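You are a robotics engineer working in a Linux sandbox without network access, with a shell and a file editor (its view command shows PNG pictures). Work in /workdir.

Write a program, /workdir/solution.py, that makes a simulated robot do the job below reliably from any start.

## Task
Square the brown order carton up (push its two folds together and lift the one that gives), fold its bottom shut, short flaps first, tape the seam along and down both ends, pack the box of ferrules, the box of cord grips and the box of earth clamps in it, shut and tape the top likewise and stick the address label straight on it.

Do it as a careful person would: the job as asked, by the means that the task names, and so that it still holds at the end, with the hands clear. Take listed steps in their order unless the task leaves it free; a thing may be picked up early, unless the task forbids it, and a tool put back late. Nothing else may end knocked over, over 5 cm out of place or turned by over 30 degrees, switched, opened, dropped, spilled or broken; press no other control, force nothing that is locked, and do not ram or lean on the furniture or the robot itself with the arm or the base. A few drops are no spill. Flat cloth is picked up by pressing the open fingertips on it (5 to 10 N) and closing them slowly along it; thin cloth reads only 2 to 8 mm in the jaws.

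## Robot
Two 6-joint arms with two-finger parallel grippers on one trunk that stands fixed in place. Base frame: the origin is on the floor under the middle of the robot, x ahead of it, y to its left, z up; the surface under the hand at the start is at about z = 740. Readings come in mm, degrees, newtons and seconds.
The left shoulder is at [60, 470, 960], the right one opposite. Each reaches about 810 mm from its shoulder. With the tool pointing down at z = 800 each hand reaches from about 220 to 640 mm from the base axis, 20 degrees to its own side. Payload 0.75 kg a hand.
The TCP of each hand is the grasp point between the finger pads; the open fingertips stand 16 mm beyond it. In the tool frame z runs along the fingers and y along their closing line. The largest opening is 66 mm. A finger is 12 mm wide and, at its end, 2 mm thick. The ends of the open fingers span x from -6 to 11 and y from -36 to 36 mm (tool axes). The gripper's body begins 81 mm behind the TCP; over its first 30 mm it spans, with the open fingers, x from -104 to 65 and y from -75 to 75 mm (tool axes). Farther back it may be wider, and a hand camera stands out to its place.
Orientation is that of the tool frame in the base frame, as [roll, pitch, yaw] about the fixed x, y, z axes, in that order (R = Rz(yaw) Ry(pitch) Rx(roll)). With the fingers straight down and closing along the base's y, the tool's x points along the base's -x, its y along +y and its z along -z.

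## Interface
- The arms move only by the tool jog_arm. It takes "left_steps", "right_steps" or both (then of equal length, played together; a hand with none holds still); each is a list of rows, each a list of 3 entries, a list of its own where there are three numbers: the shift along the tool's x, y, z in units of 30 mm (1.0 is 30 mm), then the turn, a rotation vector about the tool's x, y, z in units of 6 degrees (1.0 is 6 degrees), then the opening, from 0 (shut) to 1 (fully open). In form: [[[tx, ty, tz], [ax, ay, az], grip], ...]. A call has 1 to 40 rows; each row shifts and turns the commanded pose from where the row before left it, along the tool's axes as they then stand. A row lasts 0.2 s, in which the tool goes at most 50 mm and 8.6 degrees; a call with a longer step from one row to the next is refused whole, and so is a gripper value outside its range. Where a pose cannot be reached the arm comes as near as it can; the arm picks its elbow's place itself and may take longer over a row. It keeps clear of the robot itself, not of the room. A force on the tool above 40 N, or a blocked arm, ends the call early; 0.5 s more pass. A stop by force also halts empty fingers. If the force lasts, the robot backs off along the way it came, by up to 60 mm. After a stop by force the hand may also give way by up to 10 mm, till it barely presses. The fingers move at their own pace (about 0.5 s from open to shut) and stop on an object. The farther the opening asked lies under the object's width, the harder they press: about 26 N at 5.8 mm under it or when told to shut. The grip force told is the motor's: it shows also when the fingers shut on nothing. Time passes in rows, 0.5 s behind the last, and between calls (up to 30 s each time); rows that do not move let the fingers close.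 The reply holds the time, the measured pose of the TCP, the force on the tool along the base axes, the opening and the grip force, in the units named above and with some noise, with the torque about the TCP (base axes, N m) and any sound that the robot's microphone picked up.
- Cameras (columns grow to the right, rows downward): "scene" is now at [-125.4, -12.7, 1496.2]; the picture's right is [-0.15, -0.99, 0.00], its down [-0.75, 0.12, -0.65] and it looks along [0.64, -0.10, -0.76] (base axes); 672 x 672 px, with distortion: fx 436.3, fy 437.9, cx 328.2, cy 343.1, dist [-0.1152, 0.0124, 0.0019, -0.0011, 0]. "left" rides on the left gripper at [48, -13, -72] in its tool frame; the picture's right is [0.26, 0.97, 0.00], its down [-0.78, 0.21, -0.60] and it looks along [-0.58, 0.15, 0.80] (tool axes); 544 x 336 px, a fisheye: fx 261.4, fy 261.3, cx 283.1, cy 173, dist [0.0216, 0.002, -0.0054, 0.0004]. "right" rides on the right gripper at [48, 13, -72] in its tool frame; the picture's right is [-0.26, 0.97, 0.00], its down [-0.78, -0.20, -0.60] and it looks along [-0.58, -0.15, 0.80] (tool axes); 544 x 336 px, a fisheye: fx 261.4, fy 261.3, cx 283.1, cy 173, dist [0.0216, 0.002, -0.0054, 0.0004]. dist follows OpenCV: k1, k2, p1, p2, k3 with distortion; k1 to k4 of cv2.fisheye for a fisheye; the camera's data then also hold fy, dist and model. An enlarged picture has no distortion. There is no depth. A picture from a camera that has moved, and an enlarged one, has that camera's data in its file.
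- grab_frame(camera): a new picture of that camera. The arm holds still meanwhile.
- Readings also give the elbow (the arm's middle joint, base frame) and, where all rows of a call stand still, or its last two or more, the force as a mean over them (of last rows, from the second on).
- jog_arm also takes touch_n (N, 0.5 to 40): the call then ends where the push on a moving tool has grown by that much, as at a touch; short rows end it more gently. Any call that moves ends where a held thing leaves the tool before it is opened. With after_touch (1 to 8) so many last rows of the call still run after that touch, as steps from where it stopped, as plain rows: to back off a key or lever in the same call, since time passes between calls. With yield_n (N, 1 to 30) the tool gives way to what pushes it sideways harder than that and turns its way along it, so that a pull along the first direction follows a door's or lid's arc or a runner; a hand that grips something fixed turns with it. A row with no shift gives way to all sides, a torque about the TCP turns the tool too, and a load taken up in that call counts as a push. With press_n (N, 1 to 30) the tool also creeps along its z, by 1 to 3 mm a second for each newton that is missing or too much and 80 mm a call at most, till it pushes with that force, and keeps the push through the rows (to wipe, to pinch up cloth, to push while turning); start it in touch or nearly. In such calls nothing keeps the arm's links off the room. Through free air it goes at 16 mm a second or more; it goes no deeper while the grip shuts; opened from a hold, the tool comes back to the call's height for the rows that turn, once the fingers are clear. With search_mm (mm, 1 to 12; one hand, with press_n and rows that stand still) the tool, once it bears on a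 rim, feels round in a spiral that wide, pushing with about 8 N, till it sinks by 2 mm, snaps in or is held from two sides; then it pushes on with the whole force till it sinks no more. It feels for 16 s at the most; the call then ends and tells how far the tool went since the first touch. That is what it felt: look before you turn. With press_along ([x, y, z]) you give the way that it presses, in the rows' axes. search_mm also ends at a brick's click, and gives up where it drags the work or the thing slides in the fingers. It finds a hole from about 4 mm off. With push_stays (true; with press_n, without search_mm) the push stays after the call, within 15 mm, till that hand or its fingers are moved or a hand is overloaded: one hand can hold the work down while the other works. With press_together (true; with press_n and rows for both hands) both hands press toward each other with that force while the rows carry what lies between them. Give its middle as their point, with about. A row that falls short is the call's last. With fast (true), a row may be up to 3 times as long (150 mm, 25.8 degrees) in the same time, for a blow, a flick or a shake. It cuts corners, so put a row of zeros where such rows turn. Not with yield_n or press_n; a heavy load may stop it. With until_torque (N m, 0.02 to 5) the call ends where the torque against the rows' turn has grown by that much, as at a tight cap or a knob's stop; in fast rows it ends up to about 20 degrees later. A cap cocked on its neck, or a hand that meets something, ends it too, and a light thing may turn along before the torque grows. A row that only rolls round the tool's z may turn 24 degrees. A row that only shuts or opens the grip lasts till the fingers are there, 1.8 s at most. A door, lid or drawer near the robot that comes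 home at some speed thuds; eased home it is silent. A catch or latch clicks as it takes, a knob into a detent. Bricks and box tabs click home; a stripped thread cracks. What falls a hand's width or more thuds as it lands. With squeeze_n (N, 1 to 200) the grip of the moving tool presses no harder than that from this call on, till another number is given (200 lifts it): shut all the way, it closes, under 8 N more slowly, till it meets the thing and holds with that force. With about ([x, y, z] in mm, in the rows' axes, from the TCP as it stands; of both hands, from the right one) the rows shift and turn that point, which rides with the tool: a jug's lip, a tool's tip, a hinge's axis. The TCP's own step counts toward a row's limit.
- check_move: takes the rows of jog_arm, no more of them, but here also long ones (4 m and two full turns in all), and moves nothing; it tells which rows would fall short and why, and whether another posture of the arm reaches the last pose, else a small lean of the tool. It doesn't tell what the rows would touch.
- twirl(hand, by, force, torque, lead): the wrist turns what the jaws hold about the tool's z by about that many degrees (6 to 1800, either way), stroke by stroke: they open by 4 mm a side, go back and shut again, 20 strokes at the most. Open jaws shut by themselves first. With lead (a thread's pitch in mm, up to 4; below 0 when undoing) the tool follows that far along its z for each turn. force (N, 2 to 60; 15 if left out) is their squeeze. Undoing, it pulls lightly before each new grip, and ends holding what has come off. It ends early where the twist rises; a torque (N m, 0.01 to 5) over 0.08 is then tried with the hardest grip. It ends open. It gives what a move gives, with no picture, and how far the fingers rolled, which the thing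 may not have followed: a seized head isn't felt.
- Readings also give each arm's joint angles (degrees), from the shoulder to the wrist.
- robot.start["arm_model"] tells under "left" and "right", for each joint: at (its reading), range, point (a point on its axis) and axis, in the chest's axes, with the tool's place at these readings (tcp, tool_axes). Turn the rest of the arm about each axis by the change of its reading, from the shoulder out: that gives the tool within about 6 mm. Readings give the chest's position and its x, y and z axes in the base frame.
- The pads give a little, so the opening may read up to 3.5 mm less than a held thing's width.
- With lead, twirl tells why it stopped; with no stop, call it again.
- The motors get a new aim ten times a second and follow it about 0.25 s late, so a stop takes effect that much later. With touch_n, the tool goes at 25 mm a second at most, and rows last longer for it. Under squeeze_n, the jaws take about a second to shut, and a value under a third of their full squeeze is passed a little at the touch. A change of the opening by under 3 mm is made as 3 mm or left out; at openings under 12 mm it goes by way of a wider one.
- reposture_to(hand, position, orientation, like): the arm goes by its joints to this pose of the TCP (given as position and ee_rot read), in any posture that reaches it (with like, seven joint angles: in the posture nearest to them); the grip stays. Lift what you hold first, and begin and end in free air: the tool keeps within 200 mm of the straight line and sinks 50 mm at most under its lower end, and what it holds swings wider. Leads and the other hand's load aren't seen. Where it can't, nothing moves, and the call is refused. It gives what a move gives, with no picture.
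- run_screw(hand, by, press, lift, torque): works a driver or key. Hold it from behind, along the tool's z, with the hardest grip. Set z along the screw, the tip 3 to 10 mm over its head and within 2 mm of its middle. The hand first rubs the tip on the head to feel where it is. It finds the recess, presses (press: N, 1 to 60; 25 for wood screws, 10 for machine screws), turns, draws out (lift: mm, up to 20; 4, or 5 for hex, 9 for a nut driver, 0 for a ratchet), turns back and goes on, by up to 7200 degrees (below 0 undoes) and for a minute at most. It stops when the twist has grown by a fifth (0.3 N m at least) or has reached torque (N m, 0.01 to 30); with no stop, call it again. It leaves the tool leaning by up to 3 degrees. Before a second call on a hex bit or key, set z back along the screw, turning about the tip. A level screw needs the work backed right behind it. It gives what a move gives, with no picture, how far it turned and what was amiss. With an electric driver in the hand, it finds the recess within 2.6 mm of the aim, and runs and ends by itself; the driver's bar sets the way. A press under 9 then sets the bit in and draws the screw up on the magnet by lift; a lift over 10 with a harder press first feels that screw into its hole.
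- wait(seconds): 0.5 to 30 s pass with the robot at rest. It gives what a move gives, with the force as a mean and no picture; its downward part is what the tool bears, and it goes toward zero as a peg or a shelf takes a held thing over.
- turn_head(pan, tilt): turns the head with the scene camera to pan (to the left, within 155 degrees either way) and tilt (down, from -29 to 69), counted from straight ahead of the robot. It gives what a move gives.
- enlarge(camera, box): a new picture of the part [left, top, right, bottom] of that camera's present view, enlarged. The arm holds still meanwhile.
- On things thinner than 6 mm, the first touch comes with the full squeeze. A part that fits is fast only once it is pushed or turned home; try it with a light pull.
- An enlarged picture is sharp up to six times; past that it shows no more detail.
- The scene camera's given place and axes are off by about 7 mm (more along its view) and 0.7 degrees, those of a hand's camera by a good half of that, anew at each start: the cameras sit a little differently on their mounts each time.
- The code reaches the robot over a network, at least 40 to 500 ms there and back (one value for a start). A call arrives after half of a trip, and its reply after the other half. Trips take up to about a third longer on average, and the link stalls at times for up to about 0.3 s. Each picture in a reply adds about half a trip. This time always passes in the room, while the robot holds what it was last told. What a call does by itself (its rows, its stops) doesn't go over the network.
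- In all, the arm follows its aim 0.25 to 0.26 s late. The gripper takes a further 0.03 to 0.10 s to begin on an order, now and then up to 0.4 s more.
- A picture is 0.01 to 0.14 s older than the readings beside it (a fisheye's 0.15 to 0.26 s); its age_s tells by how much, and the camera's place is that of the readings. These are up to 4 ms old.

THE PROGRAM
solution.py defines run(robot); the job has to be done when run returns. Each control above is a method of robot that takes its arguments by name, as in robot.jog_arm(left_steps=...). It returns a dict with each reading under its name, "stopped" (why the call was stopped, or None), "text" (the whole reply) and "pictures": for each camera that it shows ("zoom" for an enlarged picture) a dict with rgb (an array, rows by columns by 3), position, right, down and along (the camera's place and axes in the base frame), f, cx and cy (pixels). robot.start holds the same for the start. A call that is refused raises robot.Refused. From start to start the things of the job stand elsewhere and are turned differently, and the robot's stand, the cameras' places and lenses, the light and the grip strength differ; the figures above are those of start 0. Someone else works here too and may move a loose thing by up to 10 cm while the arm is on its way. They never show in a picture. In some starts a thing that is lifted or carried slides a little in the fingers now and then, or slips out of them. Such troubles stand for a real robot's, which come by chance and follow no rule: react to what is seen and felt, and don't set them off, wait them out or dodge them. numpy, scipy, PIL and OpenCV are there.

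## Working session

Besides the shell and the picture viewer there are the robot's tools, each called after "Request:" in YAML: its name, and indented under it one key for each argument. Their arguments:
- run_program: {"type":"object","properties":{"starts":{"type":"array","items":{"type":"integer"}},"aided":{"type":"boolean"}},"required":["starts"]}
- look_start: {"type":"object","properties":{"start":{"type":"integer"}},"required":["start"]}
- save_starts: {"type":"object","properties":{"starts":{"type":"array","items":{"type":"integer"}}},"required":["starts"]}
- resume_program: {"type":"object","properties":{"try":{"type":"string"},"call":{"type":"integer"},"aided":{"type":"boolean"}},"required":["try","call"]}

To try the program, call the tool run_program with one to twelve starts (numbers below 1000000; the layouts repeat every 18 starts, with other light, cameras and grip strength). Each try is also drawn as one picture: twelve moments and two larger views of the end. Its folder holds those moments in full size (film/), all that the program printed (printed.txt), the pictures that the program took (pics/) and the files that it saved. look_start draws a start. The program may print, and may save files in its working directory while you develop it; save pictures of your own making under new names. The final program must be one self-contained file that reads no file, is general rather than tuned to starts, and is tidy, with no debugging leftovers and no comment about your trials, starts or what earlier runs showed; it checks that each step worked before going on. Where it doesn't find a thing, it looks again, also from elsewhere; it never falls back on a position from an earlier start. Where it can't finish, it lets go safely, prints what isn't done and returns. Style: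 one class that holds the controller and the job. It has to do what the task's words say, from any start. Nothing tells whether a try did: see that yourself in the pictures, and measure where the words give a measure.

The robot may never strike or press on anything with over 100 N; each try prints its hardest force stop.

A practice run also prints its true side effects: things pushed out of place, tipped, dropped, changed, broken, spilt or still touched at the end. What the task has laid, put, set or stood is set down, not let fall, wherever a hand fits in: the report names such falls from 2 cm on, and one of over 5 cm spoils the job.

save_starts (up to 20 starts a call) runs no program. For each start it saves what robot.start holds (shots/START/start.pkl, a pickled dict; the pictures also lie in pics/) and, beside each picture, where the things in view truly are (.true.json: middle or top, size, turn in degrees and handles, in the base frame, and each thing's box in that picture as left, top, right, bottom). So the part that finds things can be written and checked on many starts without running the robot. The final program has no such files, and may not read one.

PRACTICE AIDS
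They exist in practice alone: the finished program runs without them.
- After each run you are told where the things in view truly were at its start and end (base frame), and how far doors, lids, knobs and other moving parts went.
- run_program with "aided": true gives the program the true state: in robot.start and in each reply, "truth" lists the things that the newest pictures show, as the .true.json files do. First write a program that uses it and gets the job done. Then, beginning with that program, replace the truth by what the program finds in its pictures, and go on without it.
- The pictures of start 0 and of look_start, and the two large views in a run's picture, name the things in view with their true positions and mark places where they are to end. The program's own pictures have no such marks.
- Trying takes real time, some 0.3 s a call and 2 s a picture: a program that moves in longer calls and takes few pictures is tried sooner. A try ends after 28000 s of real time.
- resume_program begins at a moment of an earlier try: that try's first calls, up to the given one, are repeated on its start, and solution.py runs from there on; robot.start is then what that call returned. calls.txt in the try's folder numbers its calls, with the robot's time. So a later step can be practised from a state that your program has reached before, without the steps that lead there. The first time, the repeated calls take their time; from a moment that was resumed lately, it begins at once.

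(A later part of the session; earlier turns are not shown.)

View /tmp/m.png

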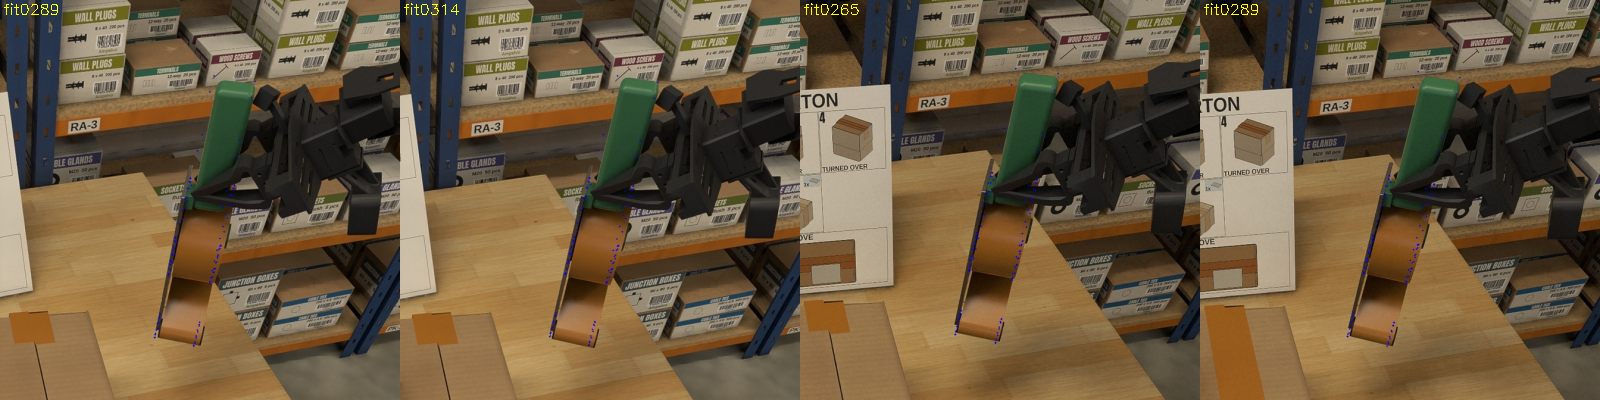

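```bash
cd /workdir; wc -l src/*.py; cat src/a_head.py
```

```text
  271 src/a_head.py
  268 src/b_motion.py
  145 src/c_calib.py
  101 src/d_vision.py
  156 src/e_survey.py
  129 src/f_square.py
  109 src/g_flaps.py
  163 src/h_tape.py
  104 src/i_turn.py
  146 src/j_pack.py
  100 src/k_label.py
   60 src/z_run.py
 1752 total
"""Squares up, tapes, packs, shuts and labels an order carton with two soft arms.

Lengths are in mm, angles in degrees, forces in N, all in the base frame.  A hand's pose is the
place of its fingertips and the axes of its tool.
"""
import functools
import itertools
import re

import cv2
import numpy as np
from scipy.optimize import least_squares
from scipy.spatial.distance import cdist
from scipy.spatial.transform import Rotation

X, Y, Z = np.eye(3)
SIDE = {'left': 1, 'right': -1}
TABLE = 740.0
TAPING_YAW = -10
TIP = np.array([2.0, 0.0, 16.0])
LIMITS = np.array([[-172, 172], [-100, 68], [6, 174], [-172, 172], [-102, 122], [-172, 172]], float)
STIFFNESS = np.array([75, 270, 110, 58, 70, 8.0])
SAG = np.array([0, -0.32, 0.36, 0, 0, 0])
FRICTION = np.array([0.08, 0.09, 0.37, 0.14, 0.18, 0.11])
DRAG = np.array([0, 0.58, 0, 0, 0, 0])
JOINT_STEP = np.array([4.5, 4.5, 5.5, 7, 7, 7])
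PARK = np.array([0, -22, 110, 0, 92, 0.0])
SURVEY_POSTURES = ((67, 23, 100, -68, 33, -59), (75, 27, 91, -59, 78, -117), (52, 48, 54, -46, 109, -114),
                   (69, 53, 48, -53, 106, -76), (40, 36, 60, 10, 95, 103), (43, 45, 60, 60, 75, 27),
                   (10, 12, 114, 65, 57, 88), (-5, 20, 102, 58, 85, 70))
WOOD = np.array([205, 165, 105.0])
ROLLER = np.array([141.5, -50.5, 0])
BOXES = {'ferrules': (100, 50, 42), 'cord grips': (85, 55, 45), 'earth clamps': (110, 48, 40)}


def vec(*parts):
    return np.array(parts, float)


def norm(v):
    return float(np.linalg.norm(v))


def unit(v):
    return v / norm(v)


def sind(angle):
    return np.sin(np.radians(angle))


def cosd(angle):
    return np.cos(np.radians(angle))


def heading(angle):
    return vec(cosd(angle), sind(angle), 0)


def bearing(v):
    return float(np.degrees(np.arctan2(v[1], v[0])))


def wrap(angle, period=360):
    return (angle + period / 2) % period - period / 2


def level(point, z):
    return vec(point[0], point[1], z)


def spin(vector):
    """The rotation matrix of a rotation vector."""
    return cv2.Rodrigues(np.radians(np.asarray(vector, float)))[0]


def turn_of(matrix):
    return np.degrees(Rotation.from_matrix(matrix).as_rotvec())


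def frame(z, x):
    """Tool axes with the fingers along z and the hand camera on the side of x."""
    z = unit(z)
    x = unit(x - z * (x @ z))
    return np.column_stack([x, np.cross(z, x), z])


def lattice(*axes):
    return np.stack(np.meshgrid(*axes, indexing='ij'), -1).reshape(-1, len(axes)).astype(float)


GUN_PARTS = (np.array([vec(35, 7.5, z) + 55 * heading(angle) for angle in range(0, 360, 15) for z in (-24, 24)]),
             lattice((-153, -93, -33), (-29, -3), (-20, 16)),
             np.array([middle + 15 * heading(angle) + z * Z for middle in (vec(32, -35, 0), ROLLER)
                       for angle in range(0, 360, 30) for z in (-24, 24)]))


def arm_chain(hand, q):
    """Fingertips, tool axes, and a point and the direction of each joint's axis."""
    sign = -SIDE[hand]
    shoulder = vec(60, 470 * SIDE[hand], 960)
    waist = spin(Z * sign * q[0])
    elbow = shoulder + waist @ spin(Y * q[1]) @ vec(60, 0, 300)
    forearm = waist @ spin(Y * (q[1] + q[2] - 90))
    wrist = elbow + 300 * forearm[:, 0]
    bent = forearm @ spin(X * sign * q[3]) @ spin(Y * q[4])
    axes = bent @ spin(X * sign * q[5]) @ np.column_stack([-Z, Y, X])
    points = np.array([shoulder, shoulder, elbow, wrist, wrist, wrist])
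    directions = np.array([sign * Z, waist[:, 1], waist[:, 1], sign * forearm[:, 0], bent[:, 1], sign * bent[:, 0]])
    return wrist + axes @ (TIP + 199.7 * Z), axes, points, directions


def forward(hand, q):
    return arm_chain(hand, q)[:2]


def inverse(hand, tip, axes, flipped=None):
    """Joint angles for a pose, or None where it is out of reach.  The wrist is flipped if that turns it less."""
    sign = -SIDE[hand]
    wrist = tip - axes @ (TIP + 199.7 * Z) - vec(60, 470 * SIDE[hand], 960)
    span, upper = norm(wrist), np.hypot(60, 300)
    if not 40 < span < upper + 298:
        return None
    rise = np.degrees(np.arcsin(wrist[2] / span) + np.arccos((upper ** 2 + span ** 2 - 300 ** 2) / (2 * upper * span)))
    pitch = 180 - rise - np.degrees(np.arccos((upper ** 2 + 300 ** 2 - span ** 2) / (600 * upper)))
    shoulder = 90 - rise - np.degrees(np.arctan2(60, 300))
    rest = (spin(Z * bearing(wrist)) @ spin(Y * pitch)).T @ axes @ np.column_stack([-Z, Y, X]).T
    roll, twist = np.degrees(np.arctan2([rest[1, 0], rest[0, 1]], [-rest[2, 0], rest[0, 2]]))
    bend = np.degrees(np.arccos(np.clip(rest[0, 0], -1, 1)))
    if abs(roll) > 115 if flipped is None else flipped:
        roll, bend, twist = wrap(roll + 180), -bend, wrap(twist + 180)
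    q = vec(sign * bearing(wrist), shoulder, pitch - shoulder + 90, sign * roll, bend, sign * twist)
    return q if np.all((q > LIMITS[:, 0]) & (q < LIMITS[:, 1])) else None


def nearest(hand, tip, axes, near):
    """The joint angles for a pose that the arm gets to from near without swinging its wrist round, or None."""
    found = [q for q in (inverse(hand, tip, axes, flipped) for flipped in (False, True))
             if q is not None and abs(q - near)[[3, 5]].max() < 100]
    return min(found, key=lambda q: norm(q - near), default=None)


def joint_line(start, end, pace=1.0):
    count = int(np.max(abs(end - start) / JOINT_STEP) / pace) + 1
    return list(np.linspace(start, end, count + 1)[1:])


@functools.lru_cache(None)
def hand_hull(hand, opening):
    """Points on the outside of a hand, from its fingertips in the tool's axes."""
    parts = [lattice((-18, 22), np.linspace(-75, 75, 7), (-72, -98)), lattice((-40, 12), (-28, 28), (-110, -130)),
             lattice((43, 59), -13 * SIDE[hand] + vec(-9, 9), (-72, -90))]
    parts += [lattice((x,), (-22, 0, 22), (z,)) for x, z in ((-102, -93), (-113, -116), (-72, -136), (-62, -113))]
    parts += [np.array([33 * heading(a) + z * Z for a in range(0, 360, 45)]) for z in (-140, -175, -215)]
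    for back, side in itertools.product((0, 15, 33, 50, 66), (-1, 1)):
        across = side * (opening / 2 + vec(0.09 * back, 2 + 0.38 * back))
        parts.append(lattice((-3.5 - 0.28 * back, 7.5 + 0.34 * back), across, (16 - back,)))
    return np.vstack(parts) - TIP


def project(camera, points):
    local = (points - camera['position']) @ camera['axes']
    x, y = local[..., 0] / local[..., 2], local[..., 1] / local[..., 2]
    if camera.get('model') == 'fisheye':
        angle = np.arctan2(np.hypot(local[..., 0], local[..., 1]), local[..., 2])
        gain = angle * np.polyval([*camera['dist'][::-1], 1], angle ** 2) / (np.hypot(x, y) + 1e-12)
        x, y = x * gain, y * gain
    elif camera.get('model') == 'radial':
        k1, k2, p1, p2, k3 = camera['dist']
        r2 = x * x + y * y
        gain = np.polyval([k3, k2, k1, 1], r2)
        x, y = x * gain + 2 * p1 * x * y + p2 * (r2 + 2 * x * x), y * gain + p1 * (r2 + 2 * y * y) + 2 * p2 * x * y
    return np.stack([camera['f'] * x + camera['cx'], camera.get('fy', camera['f']) * y + camera['cy']], -1)


def fisheye_rays(camera, pixels):
    """Directions through pixels of a hand camera, in that camera's axes."""
    lens = np.array([[camera['f'], 0, camera['cx']], [0, camera['fy'], camera['cy']], [0, 0, 1]])
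    flat = cv2.fisheye.undistortPoints(pixels.reshape(-1, 1, 2).astype(float), lens, np.array(camera['dist'], float))
    return np.c_[flat.reshape(-1, 2), np.ones(len(pixels))]


def on_height(origin, rays, z):
    return origin + rays * ((z - origin[2]) / rays[:, 2])[:, None]


def sample(image, pixels):
    """Interpolated values of an image at pixels; zero outside it."""
    flat = pixels.reshape(-1, 2).astype(np.float32)
    padded = np.vstack([flat, np.zeros((-len(flat) % 256, 2), np.float32)]).reshape(-1, 256, 2)
    values = cv2.remap(image, padded, None, cv2.INTER_LINEAR)
    return values.reshape(-1, *image.shape[2:])[:len(flat)].reshape(*pixels.shape[:-1], *image.shape[2:])


def climb(score, start, steps, rounds=3):
    """A local maximum of score, by steps along each parameter that are halved round by round."""
    best = np.array(start, float)
    top = score(best)
    for size in 0.5 ** np.arange(rounds):
        for _ in range(12):
            before = top
            for i, sign in itertools.product(np.flatnonzero(steps), (1, -1)):
                trial = best.copy()
                trial[i] += sign * size * steps[i]
                value = score(trial)
                if value > top:
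                    best, top = trial, value
            if top == before:
                break
    return best, top


def carton_axes(carton):
    """Columns: along the long walls, across them, and toward the end whose flaps are worked on."""
    ahead = heading(carton['yaw'])
    left = np.cross(Z, ahead)
    if carton['lie'] == 'side':
        return np.column_stack([Z, left, -ahead]) @ spin((90 - carton['angle']) * Z)
    return np.column_stack((-left, Z, -ahead) if carton['lie'] == 'tube' else (ahead, left, Z))


def carton_faces(carton):
    """The walls and flaps as (corner, side, side).  Flaps are counted near, left, far, right."""
    slant = 70 * heading(carton['angle'])
    corners = [-100 * X - slant, -100 * X + slant, 100 * X + slant, 100 * X - slant]
    other = 90 if carton['lie'] in ('side', 'upright') else 0
    faces = []
    for i, corner in enumerate(corners):
        side = corners[(i + 1) % 4] - corner
        out, hinge = unit(np.cross(Z, side)), 55 if i % 2 else 51.2
        faces.append((corner + 3.5 * out - hinge * Z, side, 2 * hinge * Z))
        for end, fold in ((Z, carton['flaps'][i]), (-Z, other)):
            face = cosd(fold) * out + sind(fold) * end
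            faces.append((corner + hinge * end + 3.5 * face + 2 * unit(side), side - 4 * unit(side),
                          70.5 * (cosd(fold) * end - sind(fold) * out)))
    height = {'tube': 3.5 + slant[1], 'legs': 126, 'side': 103.5, 'upright': 57.5}[carton['lie']]
    faces = np.array(faces) @ carton_axes(carton).T
    faces[:, 0] += level(carton['centre'], TABLE + height)
    return faces


def block_faces(top, yaw, size):
    length, width, height = (spin(Z * yaw) * size).T
    corner = top - (length + width) / 2
    return np.array([(corner, length, width), (corner, length, -height), (corner, width, -height),
                     (corner + width, length, -height), (corner + length, width, -height)])


def spots_on(faces):
    return (faces[:, :1] + lattice((0.15, 0.5, 0.85), (0.2, 0.8)) @ faces[:, 1:]).reshape(-1, 3)


def outline(faces, eye, spacing=9):
    """Points and directions on those edges of the faces that can be seen from eye."""
    corner, first, second = faces[:, 0], faces[:, 1], faces[:, 2]
    starts = np.vstack([corner, corner, corner + first, corner + second])
    spans = np.vstack([first, second, second, first])
    lengths = np.linalg.norm(spans, axis=1)
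    counts = np.round(lengths / spacing + 0.013).astype(int)
    edge = np.repeat(np.arange(len(counts)), counts)
    part = (np.arange(len(edge)) - np.repeat(np.cumsum(counts) - counts, counts) + 0.5) / counts[edge]
    points = starts[edge] + part[:, None] * spans[edge]
    dual = np.linalg.inv(np.stack([first, second, np.cross(first, second)], -1))
    origin = np.einsum('fij,fj->fi', dual, eye - corner)[:, None]
    rays = (points - eye) @ dual.transpose(0, 2, 1)
    depth = -origin[..., 2] / (rays[..., 2] + 1e-15)
    hits = origin[..., :2] + depth[..., None] * rays[..., :2]
    seen = ~((abs(hits - 0.5) < 0.515).all(-1) & (depth > 0) & (depth < 0.995)).any(0)
    return points[seen], (spans / np.maximum(lengths, 1e-9)[:, None])[edge][seen]
```

```bash
cd /workdir; cat src/b_motion.py
```

```text
class Packer:
    """The controller of both arms, what it sees, and the job.  A step that fails raises RuntimeError."""

    def __init__(self, robot):
        self.robot = robot
        self.now = robot.start
        self.offset = {hand: np.zeros(6) for hand in SIDE}
        self.trim = {hand: np.zeros(6) for hand in SIDE}
        self.slack = {hand: np.zeros(6) for hand in SIDE}
        self.aim = {hand: self.joints(hand) for hand in SIDE}
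        self.goal = {hand: (self.joints(hand), 66.0, np.zeros(3)) for hand in SIDE}
        self.adrift = set(SIDE)
        self.carried = {hand: np.zeros((0, 3)) for hand in SIDE}
        self.lever = {hand: np.zeros(3) for hand in SIDE}
        self.load = {hand: (np.zeros(3), 0) for hand in SIDE}
        self.holding = dict.fromkeys(SIDE)
        self.boxes, self.packed = {}, []
        self.gun_home = None
        self.scene_error = np.zeros(6)
        self.tint = np.ones(3)
        self.card_hue = 33.2
        self.obstacles = {'platform': (vec(-325, 0, 833), 0, 500, 900), 'unknown': (vec(600, 0, 862), 0, 400, 900)}

    # ------------------------------------------------------------------ moving the arms

    def joints(self, hand):
        return np.delete(self.now[hand + '_joint angles'], 2) + self.offset[hand]

    def pose(self, hand):
        return forward(hand, self.joints(hand))

    def target(self, hand):
        return forward(hand, self.goal[hand][0])

    def width(self, hand):
        return self.now[hand + '_grip_width']

    def deflection(self, hand, q, force):
        """How far the soft joints give under the arm's weight, its load and a push at the end of its lever."""
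        tip, axes, points, directions = arm_chain(hand, q)
        middle, weight = self.load[hand]
        torques = sum(np.cross(directions, tip + axes @ place - points) @ push
                      for place, push in ((self.lever[hand], force), (middle, weight * Z), (-130 * Z, 4.7 * Z)))
        torques[1] += np.cross(directions[1], points[2] - points[1]) @ Z * 9.5
        return SAG + np.degrees(torques / 1000 / STIFFNESS)

    def miss(self, hand):
        """How far the end of the hand's lever is from where it should be."""
        (tip, axes), (to, onto) = self.pose(hand), self.target(hand)
        return tip - to + (axes - onto) @ self.lever[hand]

    def plan_rows(self, hand, path):
        """Rows along a path of (joints, opening, force), whether each is too long, and the state after it."""
        aim, slack = self.aim[hand], self.slack[hand]
        q, _, force = self.goal[hand]
        last = q + self.deflection(hand, q, force)
        rows = []
        for step in path:
            give = self.deflection(hand, step[0], step[2])
            loaded = step[0] + give
            slack = np.clip(slack + (loaded - last) / 0.08, -1, 1)
            before, (tip, axes) = aim, forward(hand, aim)
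            aim, last = loaded - self.offset[hand] + self.trim[hand] + (FRICTION + DRAG * abs(give)) * slack, loaded
            aim[4] = np.copysign(max(abs(aim[4]), 2), aim[4])
            to, onto = forward(hand, aim)
            shift, turn = axes.T @ (to - onto @ TIP - tip) + TIP, turn_of(axes.T @ onto)
            most = 2 if aim[4] * before[4] < 0 else 12
            long = norm(shift) > 49 or norm(turn) > 8.5 or np.delete(abs(aim - before), 4).max() > most
            rows.append(([(shift / 30).tolist(), (turn / 6).tolist(), float(np.clip(step[1] / 66, 0, 1))], long, step, aim, slack))
        return rows

    def play(self, paths):
        """Runs joint paths together.  False where a force or a limit ended them early."""
        count = max(map(len, paths.values()))
        paths = {hand: path + path[-1:] * (count - len(path)) for hand, path in paths.items()}
        while count:
            rows = {hand: self.plan_rows(hand, path[:40]) for hand, path in paths.items()}
            steps = {hand + '_steps': [row[0] for row in planned] for hand, planned in rows.items()}
            long = [i for planned in rows.values() for i, row in enumerate(planned) if row[1]]
            if long:
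                self.split_row(paths, min(long))
                count += 1
                if count > 600:
                    raise RuntimeError('a move could not be cut into rows')
                continue
            self.now = self.robot.jog_arm(**steps)
            text = self.now['text']
            stopped = bool(self.now['stopped']) or 'out of reach' in text
            done = min(count, 40)
            if stopped:
                row = re.search(r'row (\d+)', text)
                done = int(np.clip(int(row.group(1)), 1, done)) if row else done
            for hand, planned in rows.items():
                self.goal[hand], self.aim[hand], self.slack[hand] = planned[done - 1][2:]
            if stopped:
                self.adrift.update(paths)
                if 'held thing left' not in text:
                    self.aim.update({hand: self.joints(hand) - self.offset[hand] for hand in paths})
                    self.goal.update({hand: (self.joints(hand), self.goal[hand][1], np.zeros(3)) for hand in paths})
                    return False
            paths = {hand: path[done:] for hand, path in paths.items()}
            count -= done
        return True

    def split_row(self, paths, index):
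        for hand, path in paths.items():
            before = path[index - 1] if index else (self.aim[hand] + self.offset[hand] - self.trim[hand],
                                                    self.goal[hand][1], np.zeros(3))
            path.insert(index, tuple((a + b) / 2 for a, b in zip(before, path[index])))

    def move(self, speed=12, turn=5, rest=1, left=None, right=None):
        """Straight moves through waypoints (fingertips, axes[, opening[, force]]); None keeps a part."""
        ways = {hand: way if isinstance(way, list) else [way]
                for hand, way in (('left', left), ('right', right)) if way is not None}
        last = {hand: (*self.target(hand), *self.goal[hand][1:]) for hand in ways}
        paths = {hand: [] for hand in ways}
        for i in range(max(map(len, ways.values()))):
            ends = {}
            for hand, way in ways.items():
                given = (*way[min(i, len(way) - 1)], None, None)
                ends[hand] = [old if new is None else new for old, new in zip(last[hand][:3], given)]
                ends[hand].append(np.zeros(3) if given[3] is None else given[3])
            count = int(np.ceil(max(max(norm(end[0] - last[hand][0]) / speed, norm(end[3] - last[hand][3]) / 3,
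                                        norm(turn_of(end[1] @ last[hand][1].T)) / turn, 1)
                                    for hand, end in ends.items())))
            for (hand, end), part in itertools.product(ends.items(), np.arange(1, count + 1) / count):
                tip, axes, opening, force = last[hand]
                axes = spin(part * turn_of(end[1] @ axes.T)) @ axes
                q = nearest(hand, tip + part * (end[0] - tip), axes, (paths[hand] or [self.goal[hand]])[-1][0])
                if q is None:
                    raise RuntimeError(f'the {hand} hand cannot reach {np.round(end[0])}')
                paths[hand].append((q, opening + part * (end[2] - opening), force + part * (end[3] - force)))
            last = ends
        if not self.play({hand: path + path[-1:] * rest for hand, path in paths.items()}):
            raise RuntimeError('a hand was stopped')

    def feel(self, hand, pose, way):
        """Presses lightly on a face that should be at a pose, and returns how much farther along a way it is."""
        for depth in (3, 6, 9, 12):
            self.move(3, rest=2, **{hand: (pose[0] + depth * way, pose[1])})
            if self.miss(hand) @ way < -2.2:
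                break
        return (self.pose(hand)[0] - pose[0]) @ way

    def grip(self, hand, opening, rows=3):
        q, _, force = self.goal[hand]
        return self.play({hand: [(q, opening, force)] * rows})

    def settle(self, *hands, within=1.8):
        """Makes up for what is left of sag and friction, with the hands in free air."""
        for _ in range(3):
            off = [hand for hand in hands if norm(self.pose(hand)[0] - self.target(hand)[0]) > within]
            if not off:
                break
            for hand in off:
                error = self.goal[hand][0] - self.joints(hand)
                self.trim[hand] += 0.8 * error
                self.slack[hand] = np.where(abs(error) > 0.12, np.sign(error), self.slack[hand])
            self.play({hand: [self.goal[hand]] * 2 for hand in off})

    def anchor(self, hand):
        """Gives the arm an absolute command, so that later rows start from a known one."""
        read = self.joints(hand) - self.offset[hand]
        tip, axes = forward(hand, read)
        try:
            self.now = self.robot.reposture_to(
                hand=hand, position=(tip - axes @ TIP).tolist(), like=np.insert(read, 2, 0).tolist(),
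                orientation=Rotation.from_matrix(axes).as_euler('xyz', degrees=True).tolist())
        except self.robot.Refused:
            return
        self.aim[hand] = read
        self.adrift.discard(hand)

    # ------------------------------------------------------------------ free ways

    def body(self, hand, q, opening):
        """Points on a hand, its load and the underside of its forearm."""
        tip, axes, joints, _ = arm_chain(hand, q)
        points = np.vstack([hand_hull(hand, round(opening)), self.carried[hand]]) @ axes.T + tip
        return np.vstack([points, np.linspace(joints[2], joints[3], 6) - 35 * Z])

    def gap(self, points, ignore=()):
        """The least distance of some points from the things."""
        least = np.inf
        for name, (top, yaw, half_length, half_width) in self.obstacles.items():
            if name not in ignore:
                local = (points - top) @ spin(Z * yaw)
                gaps = np.c_[abs(local[:, :2]) - (half_length, half_width), local[:, 2]]
                least = min(least, (np.linalg.norm(np.maximum(gaps, 0), axis=1) + np.minimum(gaps.max(1), 0)).min())
        return least

    def clearance(self, hand, q, opening, ignore=()):
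        """The least distance of an arm from the table, the things and the other arm."""
        points = self.body(hand, q, opening)
        other = 'left' if hand == 'right' else 'right'
        return min(points[:, 2].min() - TABLE, self.gap(points, ignore),
                   cdist(points, self.body(other, *self.goal[other][:2])).min() - 20)

    def route(self, hand, end, opening, pace):
        """The shortest clear way of the joints, straight or by way of raised postures."""
        start = self.goal[hand][0]
        need = min(15, *(self.clearance(hand, q, opening) - 3 for q in (start, end)))

        def raised(q):
            tip, axes = forward(hand, q)
            found = [nearest(hand, tip + lift * Z + aside * SIDE[hand] * Y, axes, q)
                     for lift, aside in ((50, 0), (110, 0), (180, 0), (260, 0), (110, 80), (200, 120))]
            return [[]] + [[q] for q in found if q is not None]

        ways = [[start, *first, *middle, *second, end]
                for first, second, middle in itertools.product(raised(start), raised(end), ([], [PARK]))]
        for way in sorted(ways, key=lambda way: np.max(abs(np.diff(way, axis=0)) / JOINT_STEP, axis=1).sum()):
            path = [q for a, b in zip(way, way[1:]) for q in joint_line(a, b, pace)]
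            if all(self.clearance(hand, q, opening) >= need for q in path):
                return path
        raise RuntimeError(f'no clear way for the {hand} hand')

    def travel(self, pace=1.0, **ends):
        """Takes hands through free air to (fingertips, axes, opening[, flipped wrist]) or (joints, opening)."""
        for _ in range(3):
            paths = {}
            for hand, end in ends.items():
                q, opening = end if len(end) == 2 else (inverse(hand, end[0], end[1], *end[3:]), end[2])
                if q is None:
                    raise RuntimeError(f'the {hand} hand cannot reach {np.round(end[0])}')
                path = self.route(hand, q, max(opening, self.goal[hand][1]), pace)
                if hand in self.adrift or any(step[4] * self.goal[hand][0][4] < 0 for step in path):
                    self.anchor(hand)
                self.trim[hand] = np.zeros(6)
                paths[hand] = [(step, opening, np.zeros(3)) for step in path + path[-1:]]
            if self.play(paths):
                self.adrift.update(hand for hand in ends if norm(self.pose(hand)[0] - self.target(hand)[0]) > 7)
                return
            if 'out of reach' not in self.now['text']:
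                break
        raise RuntimeError('a hand was stopped on its way')

    def approach(self, find, plan, seen=None):
        """Takes hands to the poses planned for a thing, and anew if it has been moved meanwhile."""
        thing = seen or find()
        for _ in range(3):
            ends = plan(thing)
            self.travel(**ends)
            before, thing = thing, find()
            if norm(thing['centre'] - before['centre']) < 10 and abs(wrap(thing['yaw'] - before['yaw'], 180)) < 7:
                self.settle(*ends)
                return thing
        raise RuntimeError('a thing does not stay where it is seen')

    def park(self, *hands):
        away = [hand for hand in hands or SIDE if norm(self.goal[hand][0] - PARK) > 1]
        if away:
            self.travel(**{hand: (PARK, 0 if self.holding[hand] else 66) for hand in away})

    def best_posture(self, hand, choices, ignore=(), margin=8):
        """The first choice whose poses (fingertips, axes, opening) are all in reach and clear, else the clearest."""
        best = None
        for choice, poses in choices:
            joints = [inverse(hand, *pose[:2]) for pose in poses]
            if any(q is None or q[4] * np.sign(joints[0][4]) < 10 or q[2] < 25 for q in joints):
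                continue
            gap = min(self.clearance(hand, q, pose[2], ignore) for q, pose in zip(joints, poses))
            if gap >= margin:
                return choice
            if gap > 0 and (best is None or gap > best[0]):
                best = (gap, choice)
```

```bash
cd /workdir; cat src/g_flaps.py
```

```text
    # ------------------------------------------------------------------ folding the flaps

    def hinge(self, carton, flap):
        """The middle of a flap's hinge, and the way into the carton from there."""
        inward = heading(carton['yaw'] - 90 * flap)
        height = {'legs': 179, 'upright': 110.5}[carton['lie']] + 4 * (flap % 2)
        return level(carton['centre'] - (70 if flap % 2 else 100) * inward, TABLE + height), inward

    def see_flap(self, flap, low, high):
        """How far a flap is folded, within the range that the last move on it leaves possible."""
        self.park('right')
        return self.locate(loose={flap: (low, high)})['flaps'][flap]

    def crease(self, flap, gap):
        """Squeezes a short flap against the inside of its wall, so that it springs back no higher than level."""
        def pose(carton, inside, up, opening):
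            hinge, inward = self.hinge(carton, flap)
            left = np.cross(Z, heading(carton['yaw']))
            axes = spin(-6 * np.cross(Z, inward)) @ frame(-Z, -left)
            inner = axes[:, 1] * np.sign(axes[:, 1] @ inward)
            return hinge + 5 * left + inside * inward + up * Z - opening / 2 * inner, axes, opening

        carton = self.approach(self.locate, lambda carton: {'right': pose(carton, 90, 92, 66)}, self.carton)
        self.move(12, right=[pose(carton, 45, 60, 66), pose(carton, 45, -28, 66)])
        self.move(5, rest=3, right=[pose(carton, max(opening - 7, 14), -28, opening) for opening in (56, 48, 40, 32, 26, gap)])
        if carton['lie'] == 'upright':
            self.now = self.robot.wait(seconds=6)
        self.move(12, right=[pose(carton, 45, -28, 66), pose(carton, 45, 45, 66), pose(carton, 90, 92, 66)])
        self.carton['flaps'][flap] = 90

    def wedge(self, flap):
        """Wedges a flap over with the slanted back of the shut fingers, and pushes it flat."""
        def pose(carton, inside, up, lean):
            hinge, inward = self.hinge(carton, flap)
            camera_side = heading(carton['yaw'] - (180 if flap % 2 else 90))
            return (hinge + (25 if flap % 2 else -5) * camera_side + inside * inward + up * Z,
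                    spin(lean * np.cross(Z, inward)) @ frame(-Z, camera_side), 0)

        def on_edge(carton, angle, up):
            lean, run = np.interp(angle, (7, 35), (18, 35)), np.interp(angle, (0, 60), (16, 36))
            return pose(carton, 70 * sind(angle) - run * cosd(67 - lean) - 5,
                        70 * cosd(angle) - run * sind(67 - lean) + 3 + up, lean)

        start = np.clip(self.carton['flaps'][flap], -10, 50)
        carton = self.approach(self.locate, lambda carton: {'right': on_edge(carton, start, 36)}, self.carton)
        angles = np.linspace(start, 60, 13)
        self.move(5, right=[on_edge(carton, angle, -8) for angle in angles[:5]])
        if norm(self.miss('right')) > 17:
            self.move(12, right=on_edge(carton, start, 36))
            raise RuntimeError('a flap is jammed')
        flat = ((26, 6, 33), (28, -1, 18), (36, -7, 5)) if flap % 2 else ((28, 6, 33), (32, -4, 18), (38, -16, 5))
        self.move(5, right=[on_edge(carton, angle, -8) for angle in angles[5:]] + [pose(carton, *point) for point in flat])
        self.move(12, right=[pose(carton, 34, 30, 5), pose(carton, 28, 85, 10)])
        self.carton['flaps'][flap] = 47

    def fold_over(self, flap):
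        for _ in range(3):
            if self.carton['flaps'][flap] < 33:
                self.wedge(flap)
                self.see_flap(flap, -10, 65 if flap else 52)
        if self.carton['flaps'][flap] < 33:
            raise RuntimeError('a flap does not fold')

    def lid(self):
        """The middle of the shut flaps' upper face, the way along the seam and the way to the left."""
        ahead = heading(self.carton['yaw'])
        return level(self.carton['centre'], self.hinge(self.carton, 1)[0][2] + 0.5), ahead, np.cross(Z, ahead)

    def hold_flaps(self, along, aside, force):
        """Lays the shut left fingers on the long flaps, and so shuts them and holds the carton down."""
        top, ahead, left = self.lid()
        spot = top + along * ahead + aside * left
        over = spot + min(0, aside) * 1.7 * left
        for angle in (104, 108, 112, 117, 123):
            axes = frame(-sind(66) * heading(self.carton['yaw'] + angle) - cosd(66) * Z, Z)
            q = inverse('left', over + 72 * Z, axes)
            if q is not None and q[2] > 22:
                break
        self.travel(left=(over + 72 * Z, axes, 0))
        self.move(6, left=[(over + 50 * Z, axes), ((over + spot) / 2 + 22 * Z, axes, 0, -3 * Z)])
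        self.move(6, rest=2, left=(spot + 5 * Z, axes, 0, -force * Z))

    def release_flaps(self):
        self.move(15, rest=0, left=(self.target('left')[0] + 65 * Z, None))
        self.park('left')

    def fold_flaps(self):
        """Folds the short flaps in for good, and the long ones as far as they will stay.

        The left hand holds the first long flap flat, so that no short one is in the way of the second.
        """
        if self.locate(loose={1: (-10, 65)} if self.carton['flaps'][1] > 80 else None)['flaps'][1] < 20:
            for flap in (0, 2):
                self.fold_over(flap)
                for count, gap in enumerate((15, 13, 13)):
                    if self.carton['flaps'][flap] < 87 or count == 0:
                        self.crease(flap, gap)
                        self.see_flap(flap, 45 if flap else 60, 100)
                if self.carton['flaps'][flap] < 78:
                    raise RuntimeError('a short flap stands too high')
        self.fold_over(1)
        self.hold_flaps(0, 30, 8)
        self.carton['flaps'][1] = 90
        self.locate()
        self.fold_over(3)
        self.release_flaps()
        if min(self.locate(loose={1: (20, 65), 3: (20, 65)}, flaps=[90, 47, 90, 47])['flaps'][1::2]) < 33:
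            raise RuntimeError('a long flap stands too high')
```

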